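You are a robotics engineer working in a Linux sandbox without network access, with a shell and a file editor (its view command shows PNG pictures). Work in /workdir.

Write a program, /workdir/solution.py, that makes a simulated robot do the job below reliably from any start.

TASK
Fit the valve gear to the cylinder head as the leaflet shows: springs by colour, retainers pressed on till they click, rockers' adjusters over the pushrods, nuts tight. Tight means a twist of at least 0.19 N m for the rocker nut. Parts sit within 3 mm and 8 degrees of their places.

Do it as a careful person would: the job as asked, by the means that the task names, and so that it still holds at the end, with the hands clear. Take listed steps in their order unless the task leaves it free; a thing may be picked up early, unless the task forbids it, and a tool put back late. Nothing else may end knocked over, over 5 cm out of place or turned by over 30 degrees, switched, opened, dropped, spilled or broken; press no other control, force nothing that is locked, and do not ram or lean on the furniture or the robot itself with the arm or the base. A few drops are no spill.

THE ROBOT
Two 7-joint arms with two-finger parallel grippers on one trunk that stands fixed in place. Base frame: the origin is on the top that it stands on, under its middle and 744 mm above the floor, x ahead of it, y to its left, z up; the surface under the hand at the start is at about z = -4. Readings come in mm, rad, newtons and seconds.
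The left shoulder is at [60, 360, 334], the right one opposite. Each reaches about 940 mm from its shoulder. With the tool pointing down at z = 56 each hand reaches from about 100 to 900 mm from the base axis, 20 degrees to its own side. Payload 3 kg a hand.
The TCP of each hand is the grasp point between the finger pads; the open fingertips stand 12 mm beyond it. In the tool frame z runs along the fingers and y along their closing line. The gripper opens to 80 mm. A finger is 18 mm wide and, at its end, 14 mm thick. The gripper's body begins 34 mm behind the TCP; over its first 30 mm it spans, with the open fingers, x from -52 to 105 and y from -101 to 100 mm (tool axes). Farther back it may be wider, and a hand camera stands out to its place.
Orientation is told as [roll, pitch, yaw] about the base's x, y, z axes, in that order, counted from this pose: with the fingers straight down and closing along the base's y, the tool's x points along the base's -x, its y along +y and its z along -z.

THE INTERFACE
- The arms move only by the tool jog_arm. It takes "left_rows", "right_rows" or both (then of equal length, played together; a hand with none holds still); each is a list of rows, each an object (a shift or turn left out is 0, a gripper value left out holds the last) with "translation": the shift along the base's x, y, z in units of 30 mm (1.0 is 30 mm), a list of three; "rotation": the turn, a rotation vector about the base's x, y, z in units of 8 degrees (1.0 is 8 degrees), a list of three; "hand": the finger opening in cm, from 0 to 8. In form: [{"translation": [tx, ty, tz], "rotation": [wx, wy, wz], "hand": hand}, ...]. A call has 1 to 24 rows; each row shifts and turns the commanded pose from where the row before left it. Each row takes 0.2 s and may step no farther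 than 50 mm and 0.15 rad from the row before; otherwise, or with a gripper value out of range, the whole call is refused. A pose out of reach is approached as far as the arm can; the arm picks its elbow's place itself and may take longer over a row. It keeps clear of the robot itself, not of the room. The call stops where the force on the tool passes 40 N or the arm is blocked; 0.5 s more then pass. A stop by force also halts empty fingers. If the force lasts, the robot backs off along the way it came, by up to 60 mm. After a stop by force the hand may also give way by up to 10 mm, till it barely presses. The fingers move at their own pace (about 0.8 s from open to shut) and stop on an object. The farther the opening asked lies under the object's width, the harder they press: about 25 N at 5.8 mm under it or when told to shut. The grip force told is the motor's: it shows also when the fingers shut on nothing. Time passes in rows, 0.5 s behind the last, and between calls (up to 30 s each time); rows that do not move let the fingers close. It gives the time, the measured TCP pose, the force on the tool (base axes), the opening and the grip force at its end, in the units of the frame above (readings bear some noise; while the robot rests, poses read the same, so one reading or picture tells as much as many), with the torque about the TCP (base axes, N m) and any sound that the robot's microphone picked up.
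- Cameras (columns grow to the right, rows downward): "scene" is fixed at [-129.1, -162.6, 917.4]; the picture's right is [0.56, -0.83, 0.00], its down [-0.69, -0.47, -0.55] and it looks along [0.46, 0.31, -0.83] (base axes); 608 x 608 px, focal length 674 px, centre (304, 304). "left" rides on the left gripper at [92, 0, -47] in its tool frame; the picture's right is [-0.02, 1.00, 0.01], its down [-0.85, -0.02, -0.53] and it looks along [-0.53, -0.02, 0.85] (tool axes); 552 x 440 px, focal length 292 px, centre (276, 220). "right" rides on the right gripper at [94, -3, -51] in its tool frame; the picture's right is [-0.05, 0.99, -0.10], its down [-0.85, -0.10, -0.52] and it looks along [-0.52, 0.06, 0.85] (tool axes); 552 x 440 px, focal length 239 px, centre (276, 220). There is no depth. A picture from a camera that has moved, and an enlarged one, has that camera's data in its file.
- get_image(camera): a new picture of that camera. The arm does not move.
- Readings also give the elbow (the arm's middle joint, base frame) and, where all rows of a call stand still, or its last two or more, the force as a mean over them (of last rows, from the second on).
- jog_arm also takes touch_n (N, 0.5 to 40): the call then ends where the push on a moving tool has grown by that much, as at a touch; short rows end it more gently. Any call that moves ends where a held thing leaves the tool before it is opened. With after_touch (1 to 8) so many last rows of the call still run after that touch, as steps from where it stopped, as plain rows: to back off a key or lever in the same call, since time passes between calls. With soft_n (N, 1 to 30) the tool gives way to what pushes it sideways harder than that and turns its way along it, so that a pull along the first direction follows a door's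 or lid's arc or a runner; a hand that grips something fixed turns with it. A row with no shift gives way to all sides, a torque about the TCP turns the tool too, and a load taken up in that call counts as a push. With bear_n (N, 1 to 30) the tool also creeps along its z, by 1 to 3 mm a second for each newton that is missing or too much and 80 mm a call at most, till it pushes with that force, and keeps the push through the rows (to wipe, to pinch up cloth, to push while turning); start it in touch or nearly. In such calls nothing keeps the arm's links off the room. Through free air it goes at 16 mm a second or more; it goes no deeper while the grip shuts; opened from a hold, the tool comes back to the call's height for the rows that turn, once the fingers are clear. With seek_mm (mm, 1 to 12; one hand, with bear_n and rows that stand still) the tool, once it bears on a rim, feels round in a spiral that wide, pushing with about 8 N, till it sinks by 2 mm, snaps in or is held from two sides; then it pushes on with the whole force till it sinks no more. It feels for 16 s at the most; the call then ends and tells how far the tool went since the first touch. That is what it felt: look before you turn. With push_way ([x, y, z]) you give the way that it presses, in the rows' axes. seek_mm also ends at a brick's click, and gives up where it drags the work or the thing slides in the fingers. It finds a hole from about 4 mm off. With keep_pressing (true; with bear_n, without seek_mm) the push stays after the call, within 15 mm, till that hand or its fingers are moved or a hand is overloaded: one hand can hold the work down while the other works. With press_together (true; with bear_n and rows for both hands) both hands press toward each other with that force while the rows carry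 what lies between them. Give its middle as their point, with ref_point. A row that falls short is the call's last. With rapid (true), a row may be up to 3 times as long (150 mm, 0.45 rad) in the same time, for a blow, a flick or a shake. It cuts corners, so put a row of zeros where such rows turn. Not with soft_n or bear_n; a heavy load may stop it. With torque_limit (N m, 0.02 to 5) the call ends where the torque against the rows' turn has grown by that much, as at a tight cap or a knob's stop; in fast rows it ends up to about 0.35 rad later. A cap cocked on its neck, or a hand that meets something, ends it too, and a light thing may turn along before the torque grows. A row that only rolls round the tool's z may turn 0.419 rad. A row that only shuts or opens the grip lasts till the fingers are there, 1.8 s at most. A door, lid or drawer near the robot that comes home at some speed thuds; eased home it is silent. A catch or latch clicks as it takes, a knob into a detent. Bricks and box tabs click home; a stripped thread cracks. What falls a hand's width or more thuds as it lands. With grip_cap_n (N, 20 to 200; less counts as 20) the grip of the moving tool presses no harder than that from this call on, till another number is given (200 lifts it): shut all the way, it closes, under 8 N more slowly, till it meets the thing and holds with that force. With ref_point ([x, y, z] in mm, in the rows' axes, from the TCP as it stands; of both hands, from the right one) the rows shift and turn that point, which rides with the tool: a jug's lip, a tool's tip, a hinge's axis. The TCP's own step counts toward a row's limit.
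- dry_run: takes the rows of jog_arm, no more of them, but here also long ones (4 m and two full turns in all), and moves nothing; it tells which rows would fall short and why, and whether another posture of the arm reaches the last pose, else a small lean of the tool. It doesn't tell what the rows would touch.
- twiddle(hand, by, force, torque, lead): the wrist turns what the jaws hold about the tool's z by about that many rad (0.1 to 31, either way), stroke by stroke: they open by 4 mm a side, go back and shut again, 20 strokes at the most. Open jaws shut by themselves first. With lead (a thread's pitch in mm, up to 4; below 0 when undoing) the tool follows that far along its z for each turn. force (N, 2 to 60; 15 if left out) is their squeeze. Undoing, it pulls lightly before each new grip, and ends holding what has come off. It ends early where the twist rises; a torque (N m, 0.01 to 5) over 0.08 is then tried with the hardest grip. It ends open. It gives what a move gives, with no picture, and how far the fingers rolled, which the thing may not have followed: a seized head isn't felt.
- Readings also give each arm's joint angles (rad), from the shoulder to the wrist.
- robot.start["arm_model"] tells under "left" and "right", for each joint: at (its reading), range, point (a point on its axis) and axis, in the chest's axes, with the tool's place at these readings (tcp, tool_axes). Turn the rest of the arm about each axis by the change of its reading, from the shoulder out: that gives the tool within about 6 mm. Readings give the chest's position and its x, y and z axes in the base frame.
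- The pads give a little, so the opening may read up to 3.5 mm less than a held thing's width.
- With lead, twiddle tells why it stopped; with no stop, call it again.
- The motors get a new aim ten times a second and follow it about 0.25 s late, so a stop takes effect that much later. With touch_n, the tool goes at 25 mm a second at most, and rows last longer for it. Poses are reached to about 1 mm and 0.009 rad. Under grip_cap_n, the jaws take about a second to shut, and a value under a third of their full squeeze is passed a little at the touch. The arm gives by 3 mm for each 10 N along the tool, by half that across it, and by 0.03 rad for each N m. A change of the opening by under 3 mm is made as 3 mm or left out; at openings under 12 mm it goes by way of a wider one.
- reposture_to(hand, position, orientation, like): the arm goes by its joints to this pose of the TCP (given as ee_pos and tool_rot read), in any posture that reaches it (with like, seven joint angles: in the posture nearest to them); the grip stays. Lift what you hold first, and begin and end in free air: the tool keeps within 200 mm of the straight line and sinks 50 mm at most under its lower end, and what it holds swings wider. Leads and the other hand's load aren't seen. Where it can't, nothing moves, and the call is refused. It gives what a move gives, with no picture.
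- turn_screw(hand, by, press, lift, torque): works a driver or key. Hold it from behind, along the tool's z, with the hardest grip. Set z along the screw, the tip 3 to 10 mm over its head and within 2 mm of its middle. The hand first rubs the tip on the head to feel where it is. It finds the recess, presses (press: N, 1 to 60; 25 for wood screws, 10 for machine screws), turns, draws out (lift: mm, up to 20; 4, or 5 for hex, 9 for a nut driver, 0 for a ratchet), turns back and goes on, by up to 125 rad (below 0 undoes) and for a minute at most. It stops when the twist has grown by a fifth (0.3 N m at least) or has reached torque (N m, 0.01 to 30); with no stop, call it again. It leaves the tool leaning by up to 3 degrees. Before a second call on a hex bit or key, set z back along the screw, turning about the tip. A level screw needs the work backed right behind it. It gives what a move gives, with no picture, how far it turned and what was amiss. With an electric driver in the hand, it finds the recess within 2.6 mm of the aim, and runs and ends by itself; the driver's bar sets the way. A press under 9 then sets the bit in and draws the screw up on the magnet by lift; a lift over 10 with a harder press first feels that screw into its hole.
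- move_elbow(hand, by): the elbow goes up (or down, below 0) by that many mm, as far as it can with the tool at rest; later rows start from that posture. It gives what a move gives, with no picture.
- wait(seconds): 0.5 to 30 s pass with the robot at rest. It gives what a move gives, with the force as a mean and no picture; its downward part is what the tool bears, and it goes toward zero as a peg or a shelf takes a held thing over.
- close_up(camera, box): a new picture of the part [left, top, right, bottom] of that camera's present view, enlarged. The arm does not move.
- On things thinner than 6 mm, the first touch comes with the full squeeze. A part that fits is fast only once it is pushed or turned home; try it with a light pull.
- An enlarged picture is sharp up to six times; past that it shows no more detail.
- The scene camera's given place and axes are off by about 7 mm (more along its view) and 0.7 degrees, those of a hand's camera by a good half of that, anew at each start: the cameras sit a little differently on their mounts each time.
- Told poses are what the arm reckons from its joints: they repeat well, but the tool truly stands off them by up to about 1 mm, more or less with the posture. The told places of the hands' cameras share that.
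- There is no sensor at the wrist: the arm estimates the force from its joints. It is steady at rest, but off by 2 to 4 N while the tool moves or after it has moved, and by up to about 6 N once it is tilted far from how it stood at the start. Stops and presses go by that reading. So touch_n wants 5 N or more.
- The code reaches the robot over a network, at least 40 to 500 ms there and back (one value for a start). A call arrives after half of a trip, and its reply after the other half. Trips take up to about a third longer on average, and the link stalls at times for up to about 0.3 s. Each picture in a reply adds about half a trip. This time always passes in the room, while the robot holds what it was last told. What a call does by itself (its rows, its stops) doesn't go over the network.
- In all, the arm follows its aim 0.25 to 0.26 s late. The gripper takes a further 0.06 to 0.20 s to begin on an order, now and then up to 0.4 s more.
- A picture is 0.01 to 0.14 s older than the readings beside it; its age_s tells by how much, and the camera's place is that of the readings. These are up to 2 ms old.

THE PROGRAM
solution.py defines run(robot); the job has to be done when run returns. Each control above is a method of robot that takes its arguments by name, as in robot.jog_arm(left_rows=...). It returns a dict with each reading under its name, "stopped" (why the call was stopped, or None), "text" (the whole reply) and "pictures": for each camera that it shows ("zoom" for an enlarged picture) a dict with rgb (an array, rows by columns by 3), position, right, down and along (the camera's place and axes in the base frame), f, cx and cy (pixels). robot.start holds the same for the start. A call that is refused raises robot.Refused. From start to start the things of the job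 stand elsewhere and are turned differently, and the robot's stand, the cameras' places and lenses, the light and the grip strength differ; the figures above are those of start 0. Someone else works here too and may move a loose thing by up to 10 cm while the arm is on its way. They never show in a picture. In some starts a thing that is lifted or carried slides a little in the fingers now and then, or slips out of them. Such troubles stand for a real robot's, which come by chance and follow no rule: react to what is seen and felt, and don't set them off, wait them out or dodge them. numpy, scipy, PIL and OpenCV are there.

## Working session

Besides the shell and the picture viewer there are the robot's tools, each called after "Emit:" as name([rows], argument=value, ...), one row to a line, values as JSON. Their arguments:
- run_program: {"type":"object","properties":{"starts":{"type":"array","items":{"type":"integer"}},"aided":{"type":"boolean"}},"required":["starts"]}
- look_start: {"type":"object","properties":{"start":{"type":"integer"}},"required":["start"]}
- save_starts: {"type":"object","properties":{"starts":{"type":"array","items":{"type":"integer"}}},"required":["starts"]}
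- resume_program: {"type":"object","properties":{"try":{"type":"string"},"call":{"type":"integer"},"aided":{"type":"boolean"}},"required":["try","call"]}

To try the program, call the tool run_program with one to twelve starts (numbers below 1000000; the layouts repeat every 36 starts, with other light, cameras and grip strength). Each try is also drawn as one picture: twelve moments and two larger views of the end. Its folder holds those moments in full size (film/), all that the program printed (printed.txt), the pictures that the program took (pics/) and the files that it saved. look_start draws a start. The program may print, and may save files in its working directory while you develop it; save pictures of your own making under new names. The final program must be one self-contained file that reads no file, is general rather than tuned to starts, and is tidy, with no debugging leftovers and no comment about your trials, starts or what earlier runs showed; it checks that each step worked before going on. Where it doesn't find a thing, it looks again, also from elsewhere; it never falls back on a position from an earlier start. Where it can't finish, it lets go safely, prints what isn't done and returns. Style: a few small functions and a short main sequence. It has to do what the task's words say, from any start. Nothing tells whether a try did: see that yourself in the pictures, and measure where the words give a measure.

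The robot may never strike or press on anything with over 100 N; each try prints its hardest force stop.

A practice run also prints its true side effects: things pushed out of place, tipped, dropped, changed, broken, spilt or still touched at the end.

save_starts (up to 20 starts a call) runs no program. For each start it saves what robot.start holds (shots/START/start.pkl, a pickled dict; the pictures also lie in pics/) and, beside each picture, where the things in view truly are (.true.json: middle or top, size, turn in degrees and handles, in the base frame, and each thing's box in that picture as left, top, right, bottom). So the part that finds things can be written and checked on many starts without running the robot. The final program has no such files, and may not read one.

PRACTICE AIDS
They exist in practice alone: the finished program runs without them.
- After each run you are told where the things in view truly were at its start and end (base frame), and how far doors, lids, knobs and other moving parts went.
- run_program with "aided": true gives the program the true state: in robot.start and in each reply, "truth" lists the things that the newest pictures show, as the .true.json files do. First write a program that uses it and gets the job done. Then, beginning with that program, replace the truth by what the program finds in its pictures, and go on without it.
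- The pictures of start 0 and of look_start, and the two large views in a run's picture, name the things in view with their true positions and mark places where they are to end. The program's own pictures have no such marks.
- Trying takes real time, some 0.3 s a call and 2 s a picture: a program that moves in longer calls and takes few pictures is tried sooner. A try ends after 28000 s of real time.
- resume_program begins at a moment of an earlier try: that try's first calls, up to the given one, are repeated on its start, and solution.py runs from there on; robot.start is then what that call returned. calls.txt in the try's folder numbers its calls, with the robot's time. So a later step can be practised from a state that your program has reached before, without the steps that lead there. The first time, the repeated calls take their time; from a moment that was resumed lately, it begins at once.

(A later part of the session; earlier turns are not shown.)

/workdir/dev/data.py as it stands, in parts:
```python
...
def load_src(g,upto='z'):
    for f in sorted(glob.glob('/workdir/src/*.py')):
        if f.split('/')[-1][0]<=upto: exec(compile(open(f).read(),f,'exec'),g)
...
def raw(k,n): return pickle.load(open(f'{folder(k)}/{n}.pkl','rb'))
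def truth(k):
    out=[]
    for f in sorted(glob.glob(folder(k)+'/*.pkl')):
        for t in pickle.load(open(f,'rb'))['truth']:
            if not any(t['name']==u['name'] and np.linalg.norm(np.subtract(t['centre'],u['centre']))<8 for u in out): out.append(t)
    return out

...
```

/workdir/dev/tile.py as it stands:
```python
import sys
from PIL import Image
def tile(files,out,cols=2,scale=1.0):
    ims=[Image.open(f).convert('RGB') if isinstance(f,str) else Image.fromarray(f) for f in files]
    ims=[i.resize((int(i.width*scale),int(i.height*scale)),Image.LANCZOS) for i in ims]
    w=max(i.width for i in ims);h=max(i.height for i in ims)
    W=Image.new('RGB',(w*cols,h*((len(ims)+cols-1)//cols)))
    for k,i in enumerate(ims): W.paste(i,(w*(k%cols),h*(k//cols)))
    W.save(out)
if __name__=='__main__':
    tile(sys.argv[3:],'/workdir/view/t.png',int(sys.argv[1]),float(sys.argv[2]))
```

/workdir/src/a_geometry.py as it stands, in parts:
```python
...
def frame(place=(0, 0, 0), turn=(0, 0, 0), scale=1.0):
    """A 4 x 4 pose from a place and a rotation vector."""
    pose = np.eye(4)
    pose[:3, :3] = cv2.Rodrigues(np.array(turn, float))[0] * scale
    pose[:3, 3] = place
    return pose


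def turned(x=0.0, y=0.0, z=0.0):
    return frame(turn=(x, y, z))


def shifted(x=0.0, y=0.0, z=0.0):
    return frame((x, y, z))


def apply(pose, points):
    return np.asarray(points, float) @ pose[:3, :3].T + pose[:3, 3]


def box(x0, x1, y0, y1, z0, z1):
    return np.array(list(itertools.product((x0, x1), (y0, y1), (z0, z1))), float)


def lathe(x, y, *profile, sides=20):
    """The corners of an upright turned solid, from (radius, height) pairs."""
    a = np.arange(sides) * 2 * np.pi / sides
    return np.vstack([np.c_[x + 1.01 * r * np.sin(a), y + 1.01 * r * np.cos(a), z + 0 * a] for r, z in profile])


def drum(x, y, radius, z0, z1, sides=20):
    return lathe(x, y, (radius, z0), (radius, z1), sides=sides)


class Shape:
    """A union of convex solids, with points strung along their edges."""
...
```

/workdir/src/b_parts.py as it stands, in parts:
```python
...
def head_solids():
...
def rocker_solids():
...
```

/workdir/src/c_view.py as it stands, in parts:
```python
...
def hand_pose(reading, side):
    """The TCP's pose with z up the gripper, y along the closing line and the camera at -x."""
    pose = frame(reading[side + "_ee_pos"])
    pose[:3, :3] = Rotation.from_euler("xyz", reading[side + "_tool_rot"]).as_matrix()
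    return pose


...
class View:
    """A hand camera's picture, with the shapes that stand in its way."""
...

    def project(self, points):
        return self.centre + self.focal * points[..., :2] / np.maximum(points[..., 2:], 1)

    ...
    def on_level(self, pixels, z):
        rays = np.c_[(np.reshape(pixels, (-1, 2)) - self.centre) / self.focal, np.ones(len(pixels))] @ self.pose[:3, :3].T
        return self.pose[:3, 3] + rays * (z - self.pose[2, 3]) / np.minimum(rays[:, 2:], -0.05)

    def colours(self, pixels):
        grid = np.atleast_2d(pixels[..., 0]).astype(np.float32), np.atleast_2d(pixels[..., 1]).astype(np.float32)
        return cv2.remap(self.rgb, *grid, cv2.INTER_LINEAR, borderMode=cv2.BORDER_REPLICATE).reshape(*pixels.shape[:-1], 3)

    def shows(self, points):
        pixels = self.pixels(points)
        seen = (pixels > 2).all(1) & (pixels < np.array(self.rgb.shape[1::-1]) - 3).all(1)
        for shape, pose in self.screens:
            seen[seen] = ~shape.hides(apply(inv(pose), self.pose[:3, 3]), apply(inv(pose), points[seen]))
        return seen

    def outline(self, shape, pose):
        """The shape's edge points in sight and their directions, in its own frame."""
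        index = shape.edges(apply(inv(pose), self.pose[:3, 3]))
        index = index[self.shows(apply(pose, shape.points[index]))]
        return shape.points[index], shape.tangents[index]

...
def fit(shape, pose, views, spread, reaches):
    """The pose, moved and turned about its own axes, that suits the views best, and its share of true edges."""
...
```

View /workdir/view/t.png

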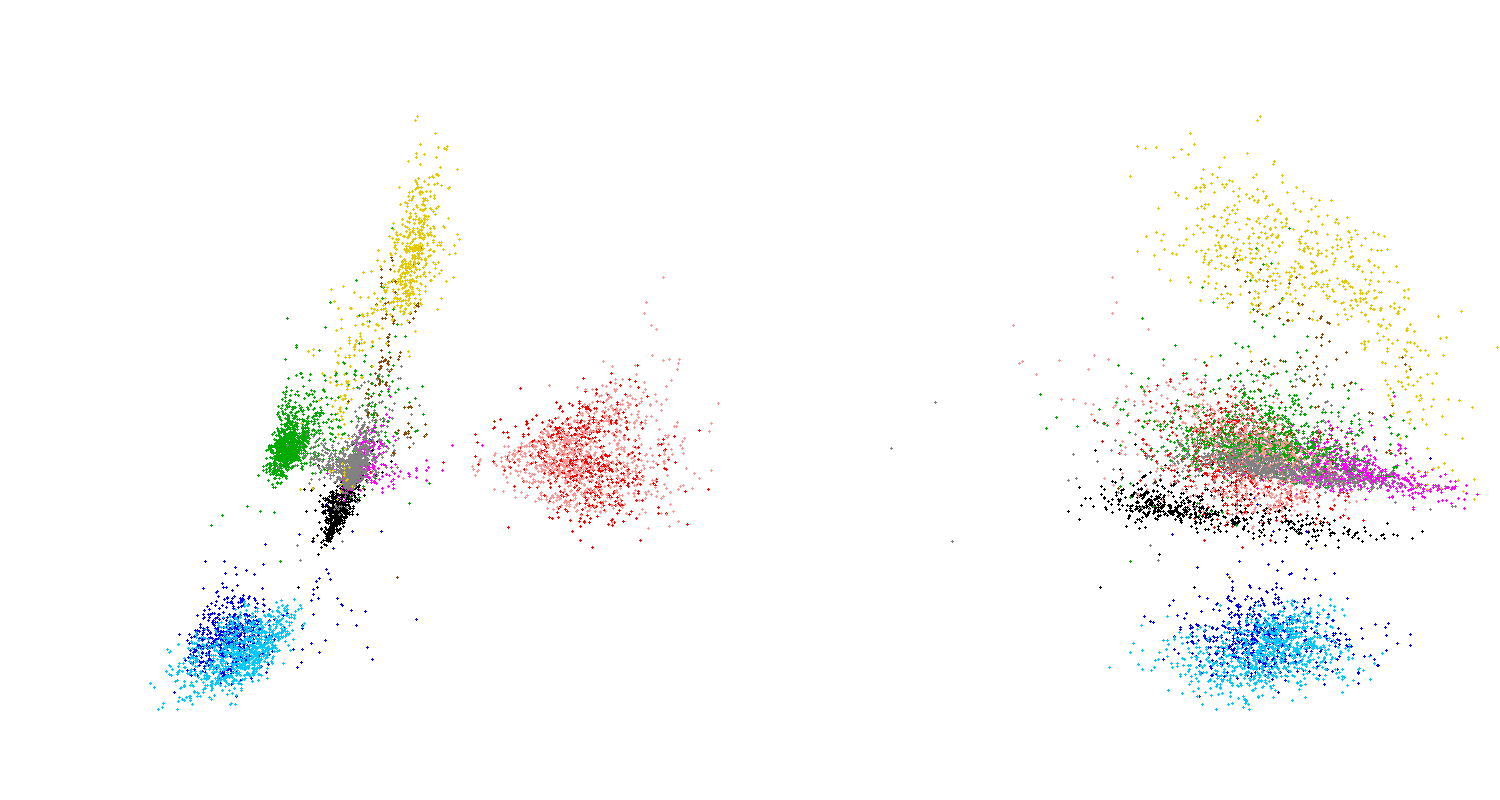

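```bash
cd /workdir && cat > dev/l1.py <<'EOF'
from data import *
import json
for k in range(36):
    T=truth(k)
    for f in glob.glob(f'shots/{k}/pics/*.true.json'):
        J=json.load(open(f)); J=J if isinstance(J,list) else J.get('things',J)
        for t in J:
            if not any(t['name']==u['name'] and np.linalg.norm(np.subtract(t['centre'],u['centre']))<8 for u in T): T.append(t)
    O=[t for t in T if not any(w in t['name'] for w in ('spring','rocker','pushrod','head'))]
    P=[t for t in T if t not in O]
    print(k,len(P),[(t['name'],t['centre'],t['size'],t['yaw']) for t in O],'far',[(t['name'][:9],*map(int,t['centre'][:2])) for t in P if t['centre'][0]>450])
EOF
python3 dev/l1.py | cut -c1-250; python3 dev/tile.py 4 .68 $(for k in 1 3 7 11 13 21 24 26 27 28 29 35; do ls runs/0{09,10,11,12}_start$k/scene.png 2>/dev/null; done)
```

```text
0 17 [] far []
1 17 [] far []
2 16 [] far []
3 16 [] far [('pushrod', 452, 373), ('pushrod', 468, 420)]
4 16 [] far []
5 19 [] far [('pushrod', 483, 261), ('pushrod', 493, 314), ('pushrod', 502, 367), ('red valve', 458, 447), ('pushrod', 511, 420)]
6 19 [] far [('rocker ar', 531, -345), ('rocker ar', 511, -430)]
7 17 [] far [('rocker ar', 470, 157)]
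8 16 [] far [('pushrod', 454, 223)]
9 18 [] far [('rocker ar', 487, -432), ('rocker ar', 506, -367)]
10 17 [] far []
11 17 [] far []
12 16 [] far [('pushrod', 453, 262), ('pushrod', 473, 309), ('pushrod', 494, 355)]
13 16 [] far [('rocker ar', 465, -90)]
14 19 [] far [('pushrod', 458, 459), ('pushrod', 453, 411)]
15 17 [] far [('rocker ar', 555, -357)]
16 17 [] far [('rocker ar', 503, -204)]
17 19 [] far [('rocker ar', 511, -507), ('rocker ar', 586, -526)]
18 19 [] far []
19 18 [] far [('pushrod', 468, 314), ('pushrod', 494, 352)]
20 19 [] far [('rocker ar', 468, -354)]
21 17 [] far []
22 16 [] far [('rocker ar', 563, -439), ('rocker ar', 482, -127)]
23 16 [] far []
24 16 [] far [('rocker ar', 498, -283)]
25 17 [] far []
26 16 [] far [('rocker ar', 521, -361)]
27 16 [] far [('rocker ar', 514, -376)]
28 16 [] far []
29 16 [] far [('rocker ar', 459, -331)]
30 17 [] far [('rocker ar', 489, -496)]
31 17 [] far [('rocker ar', 533, -572), ('rocker ar', 506, -497)]
32 18 [] far [('rocker ar', 522, -145)]
33 17 [] far [('rocker ar', 520, -349), ('rocker ar', 471, -443)]
34 17 [] far [('rocker ar', 454, -408)]
35 16 [] far [('rocker ar', 457, -89), ('pushrod', 463, 284), ('pushrod', 480, 329)]
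```

View /workdir/view/t.png

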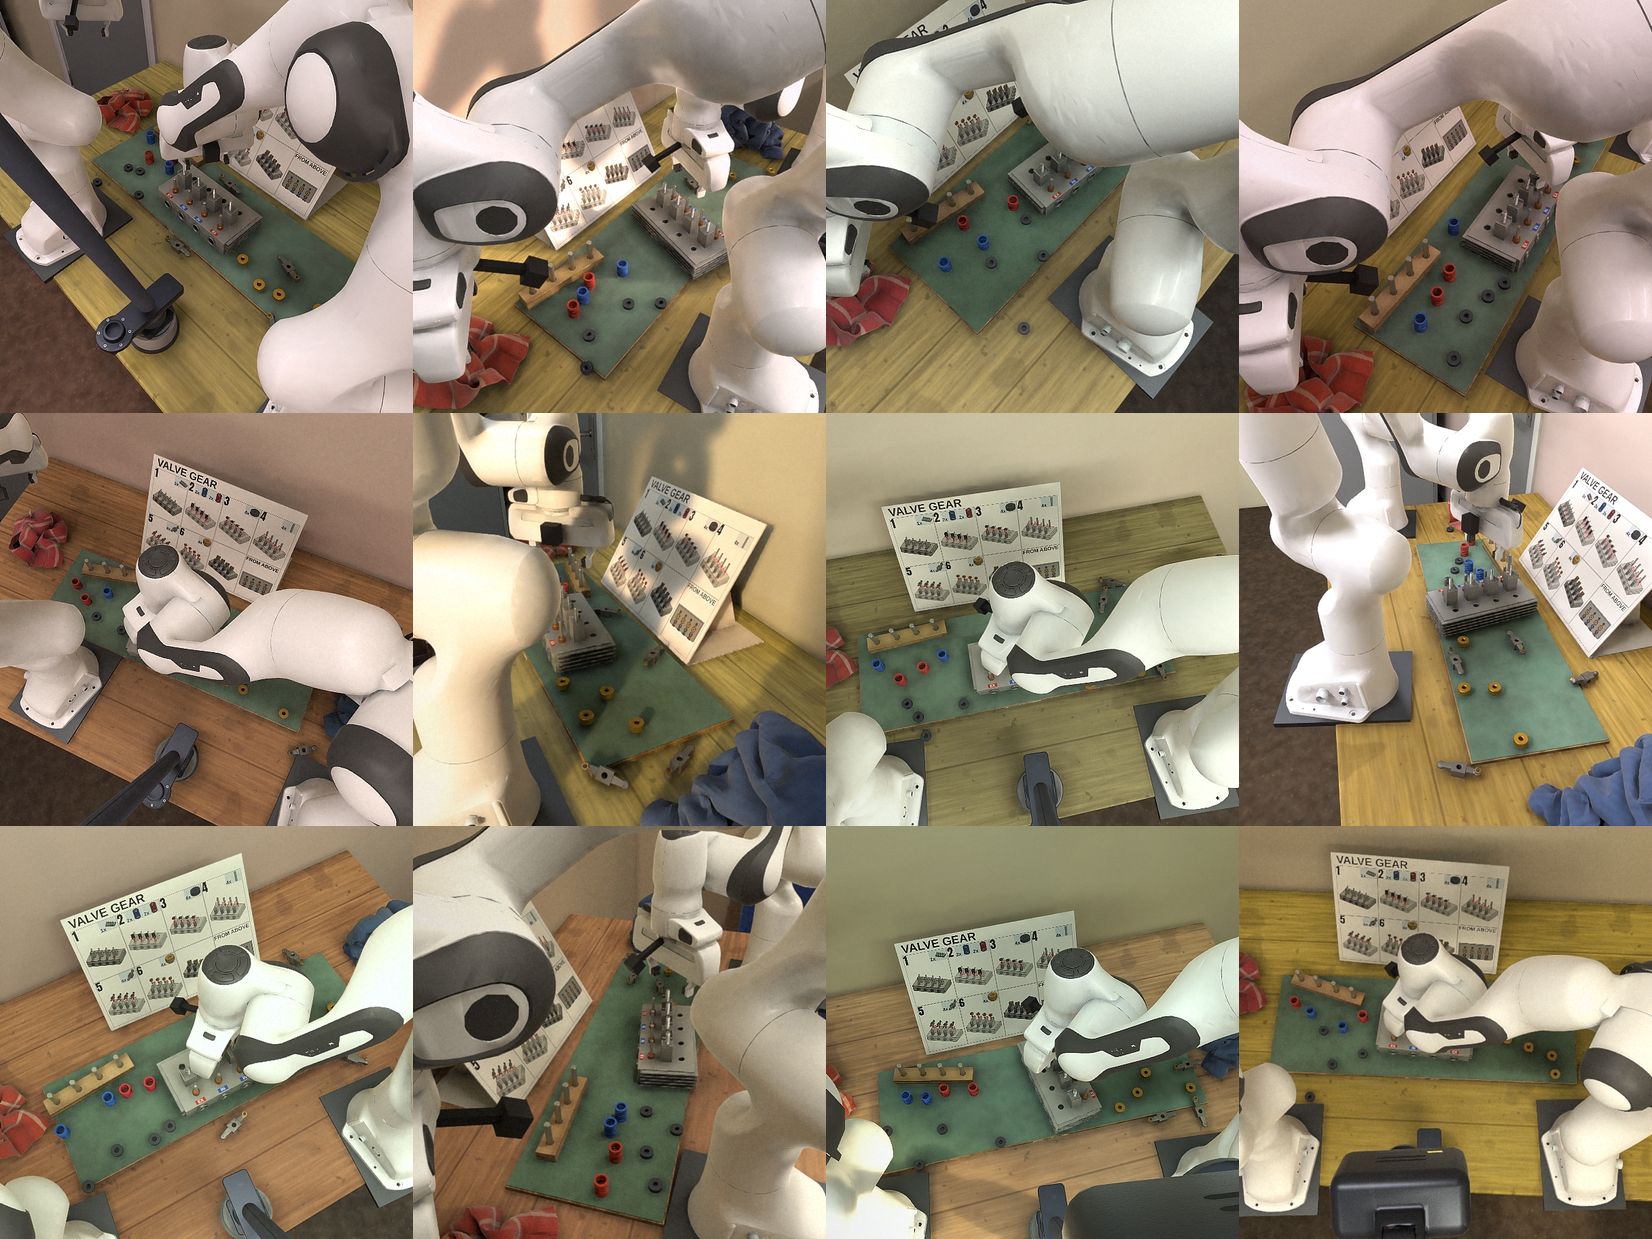

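```bash
cd /workdir && cat >> src/b_parts.py <<'EOF'
SPRING = [drum(0, 0, 12, -17, 17), drum(0, 0, 8.4, -17.02, 17.02)]
SOLIDS = {
    "red spring": SPRING,
    "blue spring": SPRING,
    "retainer": [drum(0, 0, 12.5, -4.5, 4.5), drum(0, 0, 5, -4.52, 4.52)],
    "pushrod": [lathe(0, 0, (5, -33), (6, -32), (6, 32), (5, 33))],
    "rocker": rocker_solids(),
    "nut": [drum(0, 0, 12.5, -3, 9), drum(0, 0, 8, -9, -3), drum(0, 0, 5, -9.02, 9.02)],
}
# Mean and spread of log red/green, log green/blue and log brightness, against the grey of the deck.
TINTS = {
    "red spring": ((0.72, 0.06, -0.4), (0.2, 0.14, 0.6)),
    "blue spring": ((-0.38, -0.5, -0.4), (0.14, 0.15, 0.6)),
    "retainer": ((-0.04, -0.1, -0.5), (0.05, 0.08, 0.5)),
    "pushrod": ((0.02, 0.06, -0.1), (0.05, 0.08, 0.4)),
    "rocker": ((0.01, 0.05, -0.3), (0.05, 0.08, 0.45)),
    "nut": ((0.17, 0.72, -0.1), (0.1, 0.22, 0.6)),
    "mat": ((-0.19, 0.1, -0.25), (0.05, 0.07, 0.5)),
}


EOF
cat > src/d_find.py <<'EOF'
# ---------------------------------------------------------------- finding loose parts

class Part:
    def __init__(self, kind, pose, merit=0.0):
        self.kind, self.pose, self.merit = kind, pose, merit

    @property
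    def place(self):
        return self.pose[:3, 3]

    @property
    def lean(self):
        """How far the part is from standing the way it is fitted."""
        up = self.pose[2, 2] if self.kind in ("rocker", "nut") else abs(self.pose[2, 2])
        return np.arccos(np.clip(up, -1, 1))


def likeness(rgb, kind):
    """From 0 to 1: how well colours suit a kind of thing."""
    r, g, b = np.moveaxis(np.log((rgb + 10) / 150), -1, 0)
    mean, spread = np.float32(TINTS[kind])
    distance = (((np.stack([r - g, g - b, (r + g + b) / 3], -1) - mean) / spread) ** 2).sum(-1)
    return 1 / (1 + (distance / 4) ** 2)


def peaks(score, count, floor=0.0):
    rows, cols = np.nonzero((score >= cv2.dilate(score, np.ones((9, 9)))) & (score > floor))
    return np.c_[cols, rows][np.argsort(-score[rows, cols])[:count]]


def spots(image, size):
    return cv2.GaussianBlur(image, (0, 0), size) - cv2.GaussianBlur(image, (0, 0), 2 * size)


def silhouette(view, shape, pose, margin=0):
    """A mask of the shape as the view has it, and the pixel of the mask's corner."""
    corners = [view.pixels(apply(pose, solid)) for solid in shape.solids]
    low, high = (np.clip(f(np.vstack(corners), axis=0), -200, 800).astype(int) for f in (np.min, np.max))
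    mask = np.zeros((high - low + 2 * margin + 2)[::-1], np.uint8)
    for pixels in corners:
        cv2.fillConvexPoly(mask, cv2.convexHull(np.int32((pixels - low + margin) * 8)), 1, shift=3)
    return mask, low - margin


def attitudes(kind):
    """The ways in which a loose part can lie."""
    lying = turned(x=np.pi / 2)
    if kind == "rocker":
        return [turned(z=a) @ turned(y=roll) for a in np.arange(16) * np.pi / 16 for roll in (0, np.pi / 2)]
    return [np.eye(4)] + [turned(z=a) @ lying for a in np.arange(16) * np.pi / (8 if kind == "nut" else 16)]


def guesses(view, kind, shape, ground, wanted):
    """Poses in which the shape covers a patch of the kind's colour."""
    like = likeness(view.rgb, kind)
    size = view.focal / (view.pose[2, 3] - ground)
    padded = cv2.copyMakeBorder(like, 300, 400, 300, 300, cv2.BORDER_CONSTANT, value=0.3)
    slack = int(10 * size)
    for seed in peaks(spots(like * view.clear(), 5 * size), 25, 0.08):
        found = []
        for attitude in attitudes(kind):
            place = view.on_level([seed], ground - apply(attitude, shape.points)[:, 2].min())[0]
            if not wanted(place):
                continue
            mask, corner = silhouette(view, shape, frame(place) @ attitude, 5)
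            rim = cv2.dilate(mask, np.ones((9, 9))) - mask
            (left, top), (rows, cols) = corner + 300 - slack, np.add(mask.shape, 2 * slack)
            score = cv2.matchTemplate(padded[top:top + rows, left:left + cols],
                                      np.float32(mask / max(mask.sum(), 1) - rim / max(rim.sum(), 1)), cv2.TM_CCORR)
            _, contrast, _, at = cv2.minMaxLoc(score)
            found.append((contrast, frame(view.on_level([seed + at - slack], place[2])[0]) @ attitude))
        for contrast, pose in found[:1] + sorted(found[1:], key=lambda f: -f[0])[:1]:
            if contrast > 0.2:
                yield contrast, pose


def colour_share(kind, shape, pose, views):
    """How much of the shape has the kind's colour in the views."""
    points = apply(pose, 0.75 * shape.points)
    shares = [likeness(view.colours(view.pixels(points)), kind)[view.shows(points)] for view in views]
    return np.concatenate(shares + [[0.0]]).mean()


EOF
python3 - <<'EOF'
s=open('/workdir/src/c_view.py').read()
s=s.replace('''    def outline(self''','''    def clear(self):
        """A mask of the pixels that none of the screens covers."""
        mask = np.ones(self.rgb.shape[:2], np.uint8)
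        for shape, pose in self.screens:
            for solid in shape.solids:
                cv2.fillConvexPoly(mask, cv2.convexHull(np.int32(self.pixels(apply(pose, solid)).round())), 0)
        return mask

    def outline(self''')
open('/workdir/src/c_view.py','w').write(s)
EOF
cat > dev/p0.py <<'EOF'
from data import *
load_src(globals(),'d')
cal=pickle.load(open('/workdir/dev/cal.pkl','rb'))
HEAD=Shape(head_solids(),4)
NAMES={'red valve spring':'red spring','blue valve spring':'blue spring','spring retainer':'retainer','rocker nut':'nut','pushrod':'pushrod','rocker arm':'rocker'}
def view(k,n):
    p=raw(k,n); h='left' if 'left' in n else 'right'
    v=View(p,hand_pose(p['read'],h),p['read'][h+'_finger_gap']); v.side=h; v.name=n
    Hf,s,C,W=cal[k][h]; v.pose=v.pose@C; v.screens.append((HEAD,Hf)); v.rgb=v.rgb*(140/W).astype(np.float32)
    return v
def setup(k):
    Hf,s,_,_=cal[k]['left']
    return [view(k,f'S{h}{i}') for h in ('left','right') for i in range(4)],{kind:Shape([s*c for c in S],1.5) for kind,S in SOLIDS.items()},Hf[2,3]-46*s,s
EOF
cat > dev/p1.py <<'EOF'
from p0 import *
for k in map(int,sys.argv[1:]):
    t0=time.time(); V,SH,board,s=setup(k); TT=truth(k); found=[]
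    for kind,sh in SH.items():
        G=sorted([(c,p,v) for v in V for c,p in guesses(v,kind,sh,board-3,lambda p:40<p[0]<680 and abs(p[1])<720 and norm(p[:2]-v.pose[:2,3])<340)],key=lambda g:-g[0])
        t1=time.time()
        for c,p,v in G:
            R=[]
            for dz in (-7,3,9) if kind=='pushrod' else (-7,3):
                q=p.copy(); q[:3,3]=v.on_level([v.pixels(p[:3,3])],p[2,3]+dz)[0]
                near=sorted([w for w in V if w.shows(q[None,:3,3])[0]],key=lambda w:norm(w.pose[:3,3]-q[:3,3]))[:3]
                R.append(fit(sh,q,near,[3,3,3,.1,.1,.1],[5,4,3,2,2])+(near,))
            q,sup,near=max(R,key=lambda r:r[1])
            found.append((kind,c,sup,colour_share(kind,sh,q,near),len(near),q))
        print(kind,len(G),'%.1f'%(time.time()-t1),end='; ')
    print(k,'t',time.time()-t0,flush=True)
    pickle.dump(found,open(f'/tmp/found{k}.pkl','wb'))
EOF
export OMP_NUM_THREADS=1 OPENBLAS_NUM_THREADS=1; python3 dev/p1.py 2
```

```text
red spring 83 3.1; blue spring 57 2.3; retainer 235 8.2; pushrod 190 10.3; rocker 153 8.1; nut 194 7.7; 2 t 48.57025146484375
```

```bash
cd /workdir && export OMP_NUM_THREADS=1 OPENBLAS_NUM_THREADS=1; (python3 dev/p1.py 1 3 7 10 13 17 > /dev/null &  python3 dev/p1.py 21 24 27 28 29 35 >/dev/null; wait); cat > dev/p2.py <<'EOF'
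from p0 import *
rows={}
for f in sorted(glob.glob('/tmp/found*.pkl')):
    k=int(f[10:-4]); F=pickle.load(open(f,'rb')); TT=truth(k); Hf,s,_,_=cal[k]['left']; board=Hf[2,3]-46*s
    for t in TT:
        if t['name'] in NAMES:
            m=[f for f in F if f[0]==NAMES[t['name']] and norm(f[5][:3,3]-t['centre'])<7]
            if not m: print('missed',k,t); continue
            b=max(m,key=lambda f:f[2]+f[3]); rows.setdefault((b[0],1),[]).append((max(f[1] for f in m),*b[2:5],k,*t['centre']))
    seen=[]
    for f in sorted(F,key=lambda f:-f[2]-f[3]):
        p=f[5][:3,3]
        if not any(NAMES.get(t['name'])==f[0] and norm(p-t['centre'])<25 for t in TT) and not any(f[0]==g[0] and norm(p-g[5][:3,3])<15 for g in seen):
            seen.append(f); rows.setdefault((f[0],0),[]).append((*f[1:5],k,*p))
im=np.full((840,1260,3),255,np.uint8)
for i,kind in enumerate(SOLIDS):
    o=np.array([i%3*420,i//3*420]); cv2.rectangle(im,tuple(o),tuple(o+400),(0,0,0)); cv2.putText(im,kind,tuple(o+(5,395)),0,.5,(0,0,0))
    for g in range(1,10): cv2.line(im,tuple(o+(g*40,0)),tuple(o+(g*40,400)),(225,225,225)); cv2.line(im,tuple(o+(0,g*40)),tuple(o+(400,g*40)),(225,225,225))
    for ok in (0,1):
        for r in rows[kind,ok]: cv2.circle(im,tuple((o+(r[1]*400,400-r[2]*400)).astype(int)),int(r[0]*7),(0,160,0) if ok else (255,0,0),1)
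    print(kind,'contrast',np.percentile([r[0] for r in rows[kind,1]],[0,5,50]),'false',np.percentile([r[0] for r in rows[kind,0]],[50,75,90,97]))
tile([im],'view/t.png',1,1)
EOF
python3 dev/p2.py
```

```text
missed 1 {'name': 'pushrod', 'centre': [422.0, 340.0, 44.0], 'size': [12.0, 12.0, 68.0], 'yaw': 93.0, 'tilt': 0, 'foot_top_z': [10.0, 78.0]}
missed 13 {'name': 'pushrod', 'centre': [364.0, 380.0, 44.0], 'size': [12.0, 12.0, 67.0], 'yaw': 173.0, 'tilt': 0, 'foot_top_z': [11.0, 77.0]}
missed 13 {'name': 'pushrod', 'centre': [333.0, 476.0, 44.0], 'size': [12.0, 12.0, 67.0], 'yaw': -134.0, 'tilt': 0, 'foot_top_z': [11.0, 77.0]}
missed 21 {'name': 'pushrod', 'centre': [438.0, 299.0, 45.0], 'size': [12.0, 12.0, 64.0], 'yaw': -8.0, 'tilt': 0, 'foot_top_z': [13.0, 77.0]}
missed 24 {'name': 'pushrod', 'centre': [417.0, 310.0, 49.0], 'size': [12.0, 12.0, 67.0], 'yaw': -144.0, 'tilt': 0, 'foot_top_z': [15.0, 83.0]}
missed 3 {'name': 'pushrod', 'centre': [437.0, 326.0, 48.0], 'size': [12.0, 12.0, 65.0], 'yaw': 5.0, 'tilt': 0, 'foot_top_z': [16.0, 81.0]}
missed 3 {'name': 'pushrod', 'centre': [452.0, 373.0, 48.0], 'size': [12.0, 12.0, 65.0], 'yaw': 52.0, 'tilt': 0, 'foot_top_z': [16.0, 81.0]}
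missed 3 {'name': 'pushrod', 'centre': [468.0, 420.0, 48.0], 'size': [12.0, 12.0, 65.0], 'yaw': -132.0, 'tilt': 0, 'foot_top_z': [16.0, 81.0]}
missed 35 {'name': 'pushrod', 'centre': [480.0, 329.0, 45.0], 'size': [12.0, 12.0, 64.0], 'yaw': -121.0, 'tilt': 0, 'foot_top_z': [13.0, 77.0]}
missed 7 {'name': 'pushrod', 'centre': [438.0, 496.0, 45.0], 'size': [11.0, 11.0, 61.0], 'yaw': 86.0, 'tilt': 0, 'foot_top_z': [15.0, 76.0]}
missed 7 {'name': 'pushrod', 'centre': [445.0, 542.0, 45.0], 'size': [11.0, 11.0, 61.0], 'yaw': 155.0, 'tilt': 0, 'foot_top_z': [15.0, 76.0]}
red spring contrast [0.51 0.56 0.62] false [0.27 0.32 0.38 0.44]
blue spring contrast [0.62 0.64 0.71] false [0.23 0.26 0.29 0.35]
retainer contrast [0.45 0.51 0.69] false [0.31 0.38 0.44 0.53]
pushrod contrast [0.28 0.32 0.39] false [0.28 0.34 0.41 0.5 ]
rocker contrast [0.41 0.45 0.6 ] false [0.24 0.28 0.32 0.36]
nut contrast [0.47 0.58 0.74] false [0.25 0.3  0.42 0.63]
```

View /workdir/view/t.png

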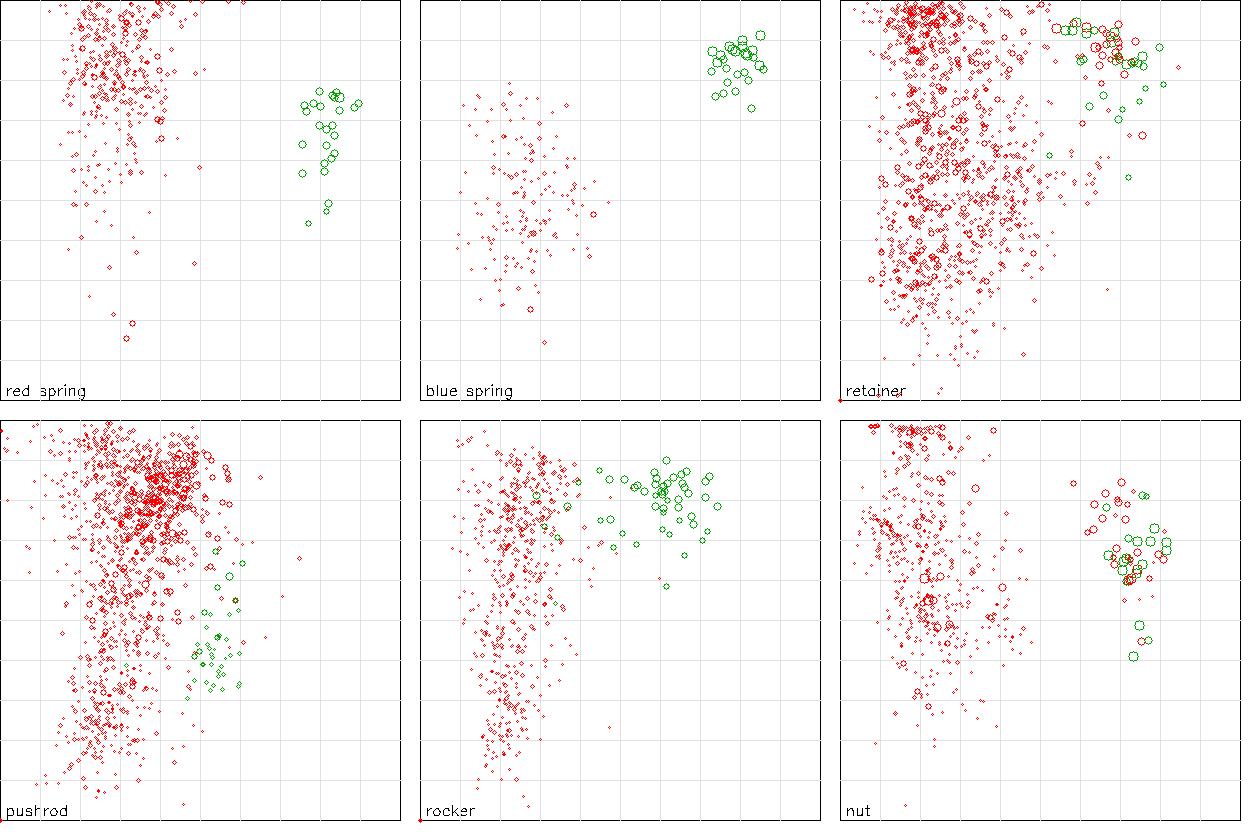

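```bash
cd /workdir && cat > dev/p3.py <<'EOF'
from p0 import *
ims=[]
for k in (1,3,7,13,21,24,35,5):
    R=np.array([t['centre'] for t in truth(k) if t['name']=='pushrod'])
    for n in ('Sleft0','Sleft1','Sleft2'):
        v=view(k,n); c=v.pixels(R.mean(0)).astype(int); c=np.clip(c,(130,60),(552-130,380))
        ims.append(np.clip(v.rgb[c[1]-60:c[1]+60,c[0]-130:c[0]+130],0,255).astype(np.uint8))
tile(ims,'view/t.png',3,1.6)
EOF
python3 dev/p3.py
```

```text
(no output)
```

View /workdir/view/t.png

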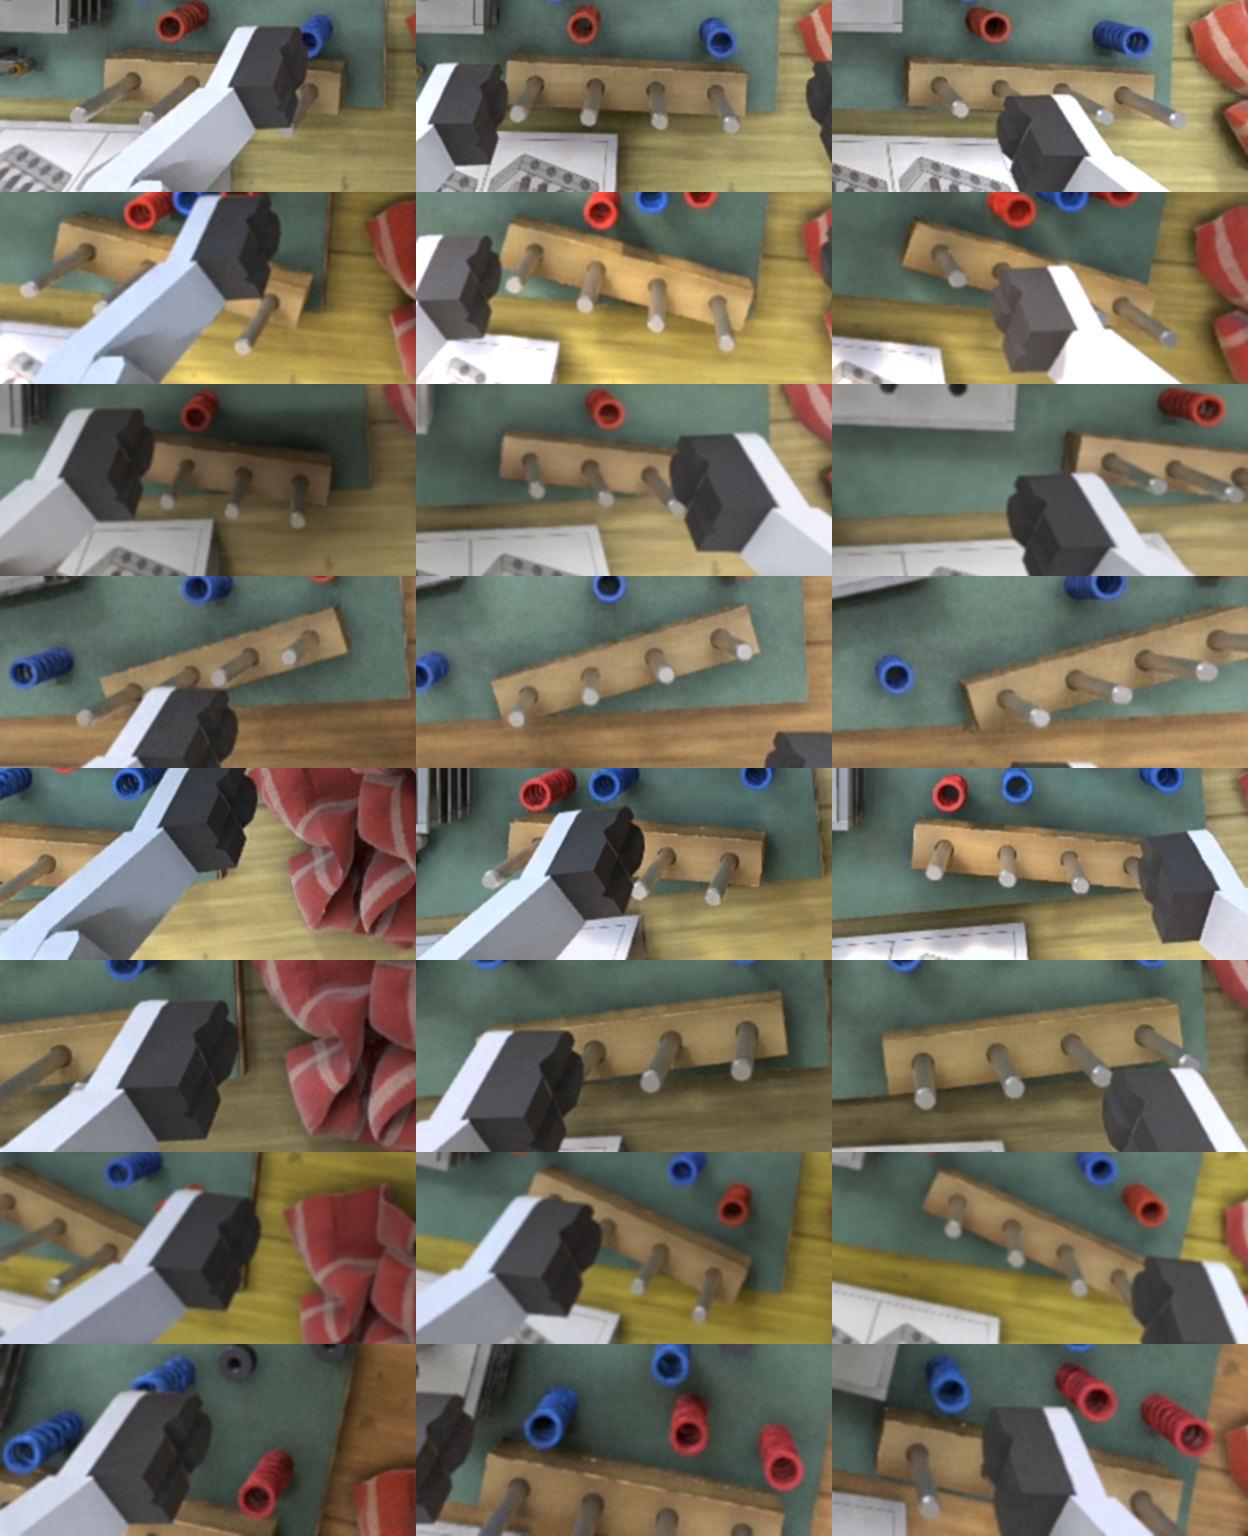

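```bash
cd /workdir && df -h . | tail -1 && du -sh runs && ls runs/013_start0/pics | head -5 && cat > src/e_arm.py <<'EOF'
# ---------------------------------------------------------------- the arms

class Trouble(Exception):
    """A step did not work."""


class Arm:
    KEEP_OUT = 315

    def __init__(self, robot, side):
        self.robot, self.side, self.reply = robot, side, robot.start
        self.sign = 1 if side == "left" else -1
        self.shoulder = np.array([60.0, 360.0 * self.sign])
        self.aim = self.pose
        self.mount, self.grey, self.offset = np.eye(4), np.full(3, 140.0), np.zeros(3)

    @property
    def pose(self):
        return hand_pose(self.reply, self.side)

    @property
    def gap(self):
        return self.reply[self.side + "_finger_gap"]

    def radius(self, pose):
        return norm(pose[:2, 3] - self.shoulder)

    def easy_yaw(self, place):
        """The yaw that leaves the wrist in the middle of its range."""
        x, y = place[:2] - self.shoulder
        return np.arctan2(y, x) - self.sign * np.pi / 4

    def wrist(self, pose):
        return (yaw_of(pose) - self.easy_yaw(pose[:3, 3]) + np.pi) % (2 * np.pi) - np.pi

    def pushed_out(self, pose, radius=KEEP_OUT):
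        return frame([*(pose[:2, 3] - self.shoulder) * max(radius / self.radius(pose) - 1, 0), 0]) @ pose

    def way(self, start, goal):
        """Poses from start to goal that go round the arm's own foot and keep the wrist in range."""
        ends = np.array([[*p[:3, 3], self.wrist(p), *turn_between(turned(z=yaw_of(p)), p)] for p in (start, goal)])
        radius = min(self.KEEP_OUT, self.radius(start), self.radius(goal))
        poses = []
        for state in np.linspace(*ends, 7)[1:]:
            place = self.pushed_out(frame(state[:3]), radius)[:3, 3]
            poses.append(frame(place, state[4:]) @ turned(z=state[3] + self.easy_yaw(place)))
        return poses

    def rows(self, poses):
        return {self.side + "_rows": [
            {"translation": ((b[:3, 3] - a[:3, 3]) / 30).tolist(), "rotation": (np.degrees(turn_between(a, b)) / 8).tolist()}
            for a, b in zip([self.aim] + poses, poses)]}

    def can_follow(self, poses):
        return "short" not in self.robot.dry_run(**self.rows(self.way(self.aim, poses[0]) + poses[1:]))["text"]

    def jog(self, poses, **how):
        self.note(self.robot.jog_arm(**self.rows(poses), **how), poses[-1])

    def note(self, reply, aim):
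        """Keeps the reckoned aim of the motors near to what the arm reads."""
        self.reply = reply
        arrived = not reply["stopped"] and distance(aim, self.pose) < 3
        self.aim = blend(aim, self.pose, 0.4) if arrived else self.pose

    def follow(self, poses, step=36.0, **how):
        """Moves through the poses. Tells whether it got to the end or was stopped."""
        poses = paced([self.aim] + poses, step)
        for first in range(0, len(poses), 24):
            chunk = poses[first:first + 24]
            self.jog(chunk, **how)
            if self.reply["stopped"]:
                return False
            if distance(chunk[-1], self.pose) > 6:
                raise Trouble(f"the {self.side} arm fell short")
        return True

    def travel(self, goal):
        if not self.follow(self.way(self.aim, goal)):
            raise Trouble(self.reply["stopped"])

    def feel(self, goal, step=5.0, force=9):
        """A slow straight move that ends at a touch. Tells whether it got to the goal."""
        return self.follow([goal], step, touch_n=force)

    def open(self, gap):
        self.note(self.robot.jog_arm(**{self.side + "_rows": [{"hand": float(np.clip(gap, 0, 80)) / 10}]}), self.aim)

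    def park(self):
        goal = frame((350, 620 * self.sign, 300), (0, 0, 0.3 * self.sign))
        if distance(goal, self.pose) > 20:
            self.travel(goal)

    def look(self):
        view = View(self.robot.get_image(camera=self.side)["pictures"][self.side], self.pose, self.gap)
        view.correct(self.mount, self.grey)
        return view


EOF
python3 - <<'EOF'
s=open('/workdir/src/a_geometry.py').read()
s=s.replace('''def box(''','''def distance(a, b):
    return norm(a[:3, 3] - b[:3, 3])


def turn_between(a, b):
    return Rotation.from_matrix(b[:3, :3] @ a[:3, :3].T).as_rotvec()


def yaw_of(pose):
    return np.arctan2(pose[1, 0] - pose[0, 1], pose[0, 0] + pose[1, 1])


def blend(a, b, share):
    pose = frame(turn=share * turn_between(a, b)) @ a
    pose[:3, 3] = a[:3, 3] + share * (b[:3, 3] - a[:3, 3])
    return pose


def paced(poses, step):
    """Even steps along a chain of poses, none longer than step or than a row may turn."""
    lengths = [max(distance(a, b) / step, norm(turn_between(a, b)) / 0.13, 1e-6) for a, b in zip(poses, poses[1:])]
    marks = np.r_[0, np.cumsum(lengths)]
    shares = np.interp(np.linspace(0, marks[-1], int(marks[-1]) + 2)[1:-1], marks, np.arange(len(poses)))
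    return [blend(poses[int(s)], poses[int(s) + 1], s % 1) for s in shares] + [poses[-1]]


def box(''',1)
open('/workdir/src/a_geometry.py','w').write(s)
s=open('/workdir/src/c_view.py').read()
s=s.replace('''    def project(self''','''    def correct(self, mount, grey):
        """Allows for the way the camera truly sits, and for its colour cast."""
        self.pose, self.rgb = self.pose @ mount, self.rgb * np.float32(140 / grey)

    def project(self''')
open('/workdir/src/c_view.py','w').write(s)
EOF
cat > dev/wrap.py <<'EOF'


# ======== dev recorder (not part of the final program)
import pickle as _pk, time as _tm, traceback as _tb, builtins as _bi
_real_run = run
_LOG = None
def log(*a):
    if _LOG: _bi.print(*a, file=_LOG, flush=True)
class _Rec:
    def __init__(s, robot):
        s._r = robot; s.start = robot.start; s.Refused = robot.Refused; s.n = 0
        s.f = open('replies.pkl', 'wb'); s.save('start', {}, robot.start)
    def save(s, name, k, o):
        d = dict(o); d['pictures'] = {c: {a: b for a, b in p.items() if a != 'rgb'} for c, p in (o.get('pictures') or {}).items()}
        _pk.dump((s.n, name, k, d), s.f); s.f.flush()
    def __getattr__(s, name):
        def call(**k):
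            try:
                o = getattr(s._r, name)(**k)
            except s._r.Refused as e:
                s.n += 1; s.save(name, k, {'refused': str(e)}); log(f'  #{s.n} {name} REFUSED {e}'); raise
            s.n += 1; s.save(name, k, o)
            h = k.get('hand') or k.get('camera') or ('left' if 'left_rows' in k else 'right')
            extra = [l[:150] for l in o['text'].split('\n') if not l.startswith(('left_', 'right_', 'chest', 'time_s', 'left joints', 'right joints'))]
            kk = {a: b for a, b in k.items() if not a.endswith('_rows') and a not in ('hand', 'camera')}
            if h + '_ee_pos' in o and name != 'get_image':
                log(f"  #{s.n} {name[:3]} {h[0]} t={o['time_s']} {kk or ''} {o[h+'_ee_pos']} {o[h+'_tool_rot']} F{o[h+'_wrist_force']} Tz{o[h+'_torque'][2]} g{o[h+'_finger_gap']}/{o[h+'_grasp_force']}", *extra)
            else:
                log(f'  #{s.n} {name} {h[0]}', *(extra if name == 'dry_run' else []))
            return o
        return call
def run(robot):
    global _LOG
    _LOG = open('log.txt', 'w'); np.set_printoptions(precision=2, suppress=True, linewidth=200)
    globals()['print'] = lambda *a: (log('PRINT', *a), _bi.print(*a))
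    try:
        _real_run(_Rec(robot))
    except Exception:
        log(_tb.format_exc()); raise
    log('cpu', _tm.process_time())
EOF
cat > dev/e9.py <<'EOF'
def run(robot):
    arms=[Arm(robot,s) for s in ('left','right')]
    H=np.array([t for t in robot.start['truth'] if t['name']=='cylinder head'][0]['centre'])
    for a in arms:
        p=a.pose; a.follow([shifted(z=max(330-p[2,3],0))@p,shifted(min(450-p[0,3],0),0,max(330-p[2,3],0))@p])
    def survey(a):
        a.open(0)
        for i,y in enumerate((530,380,230,80)):
            for x in (335,455)[::(-1)**i]:
                a.travel(frame((x,a.sign*y,260),(0,.55,0))); a.look()
    def cal(a):
        a.open(80)
        d=H[:2]-a.shoulder; c=np.r_[a.shoulder+d/norm(d)*np.clip(norm(d),330,700),190]
        for w in (2.25,.75,-.75,-2.25):
            g=frame(c,(0,0,a.easy_yaw(c)+a.sign*w)); log(a.can_follow([g])); a.travel(g); a.look()
    L,R=arms
    R.park(); survey(L); L.park(); survey(R); cal(R); R.park(); cal(L)
    log(L.can_follow([frame((200,360,100))]))
EOF
cat src/[a-e]*.py dev/e9.py dev/wrap.py > solution.py
```

```text
/dev/vda        252G  2.8G   79G   4% /
1.3G	runs
000_left.json
000_left.png
000_right.json
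000_right.png
000_scene.json
```

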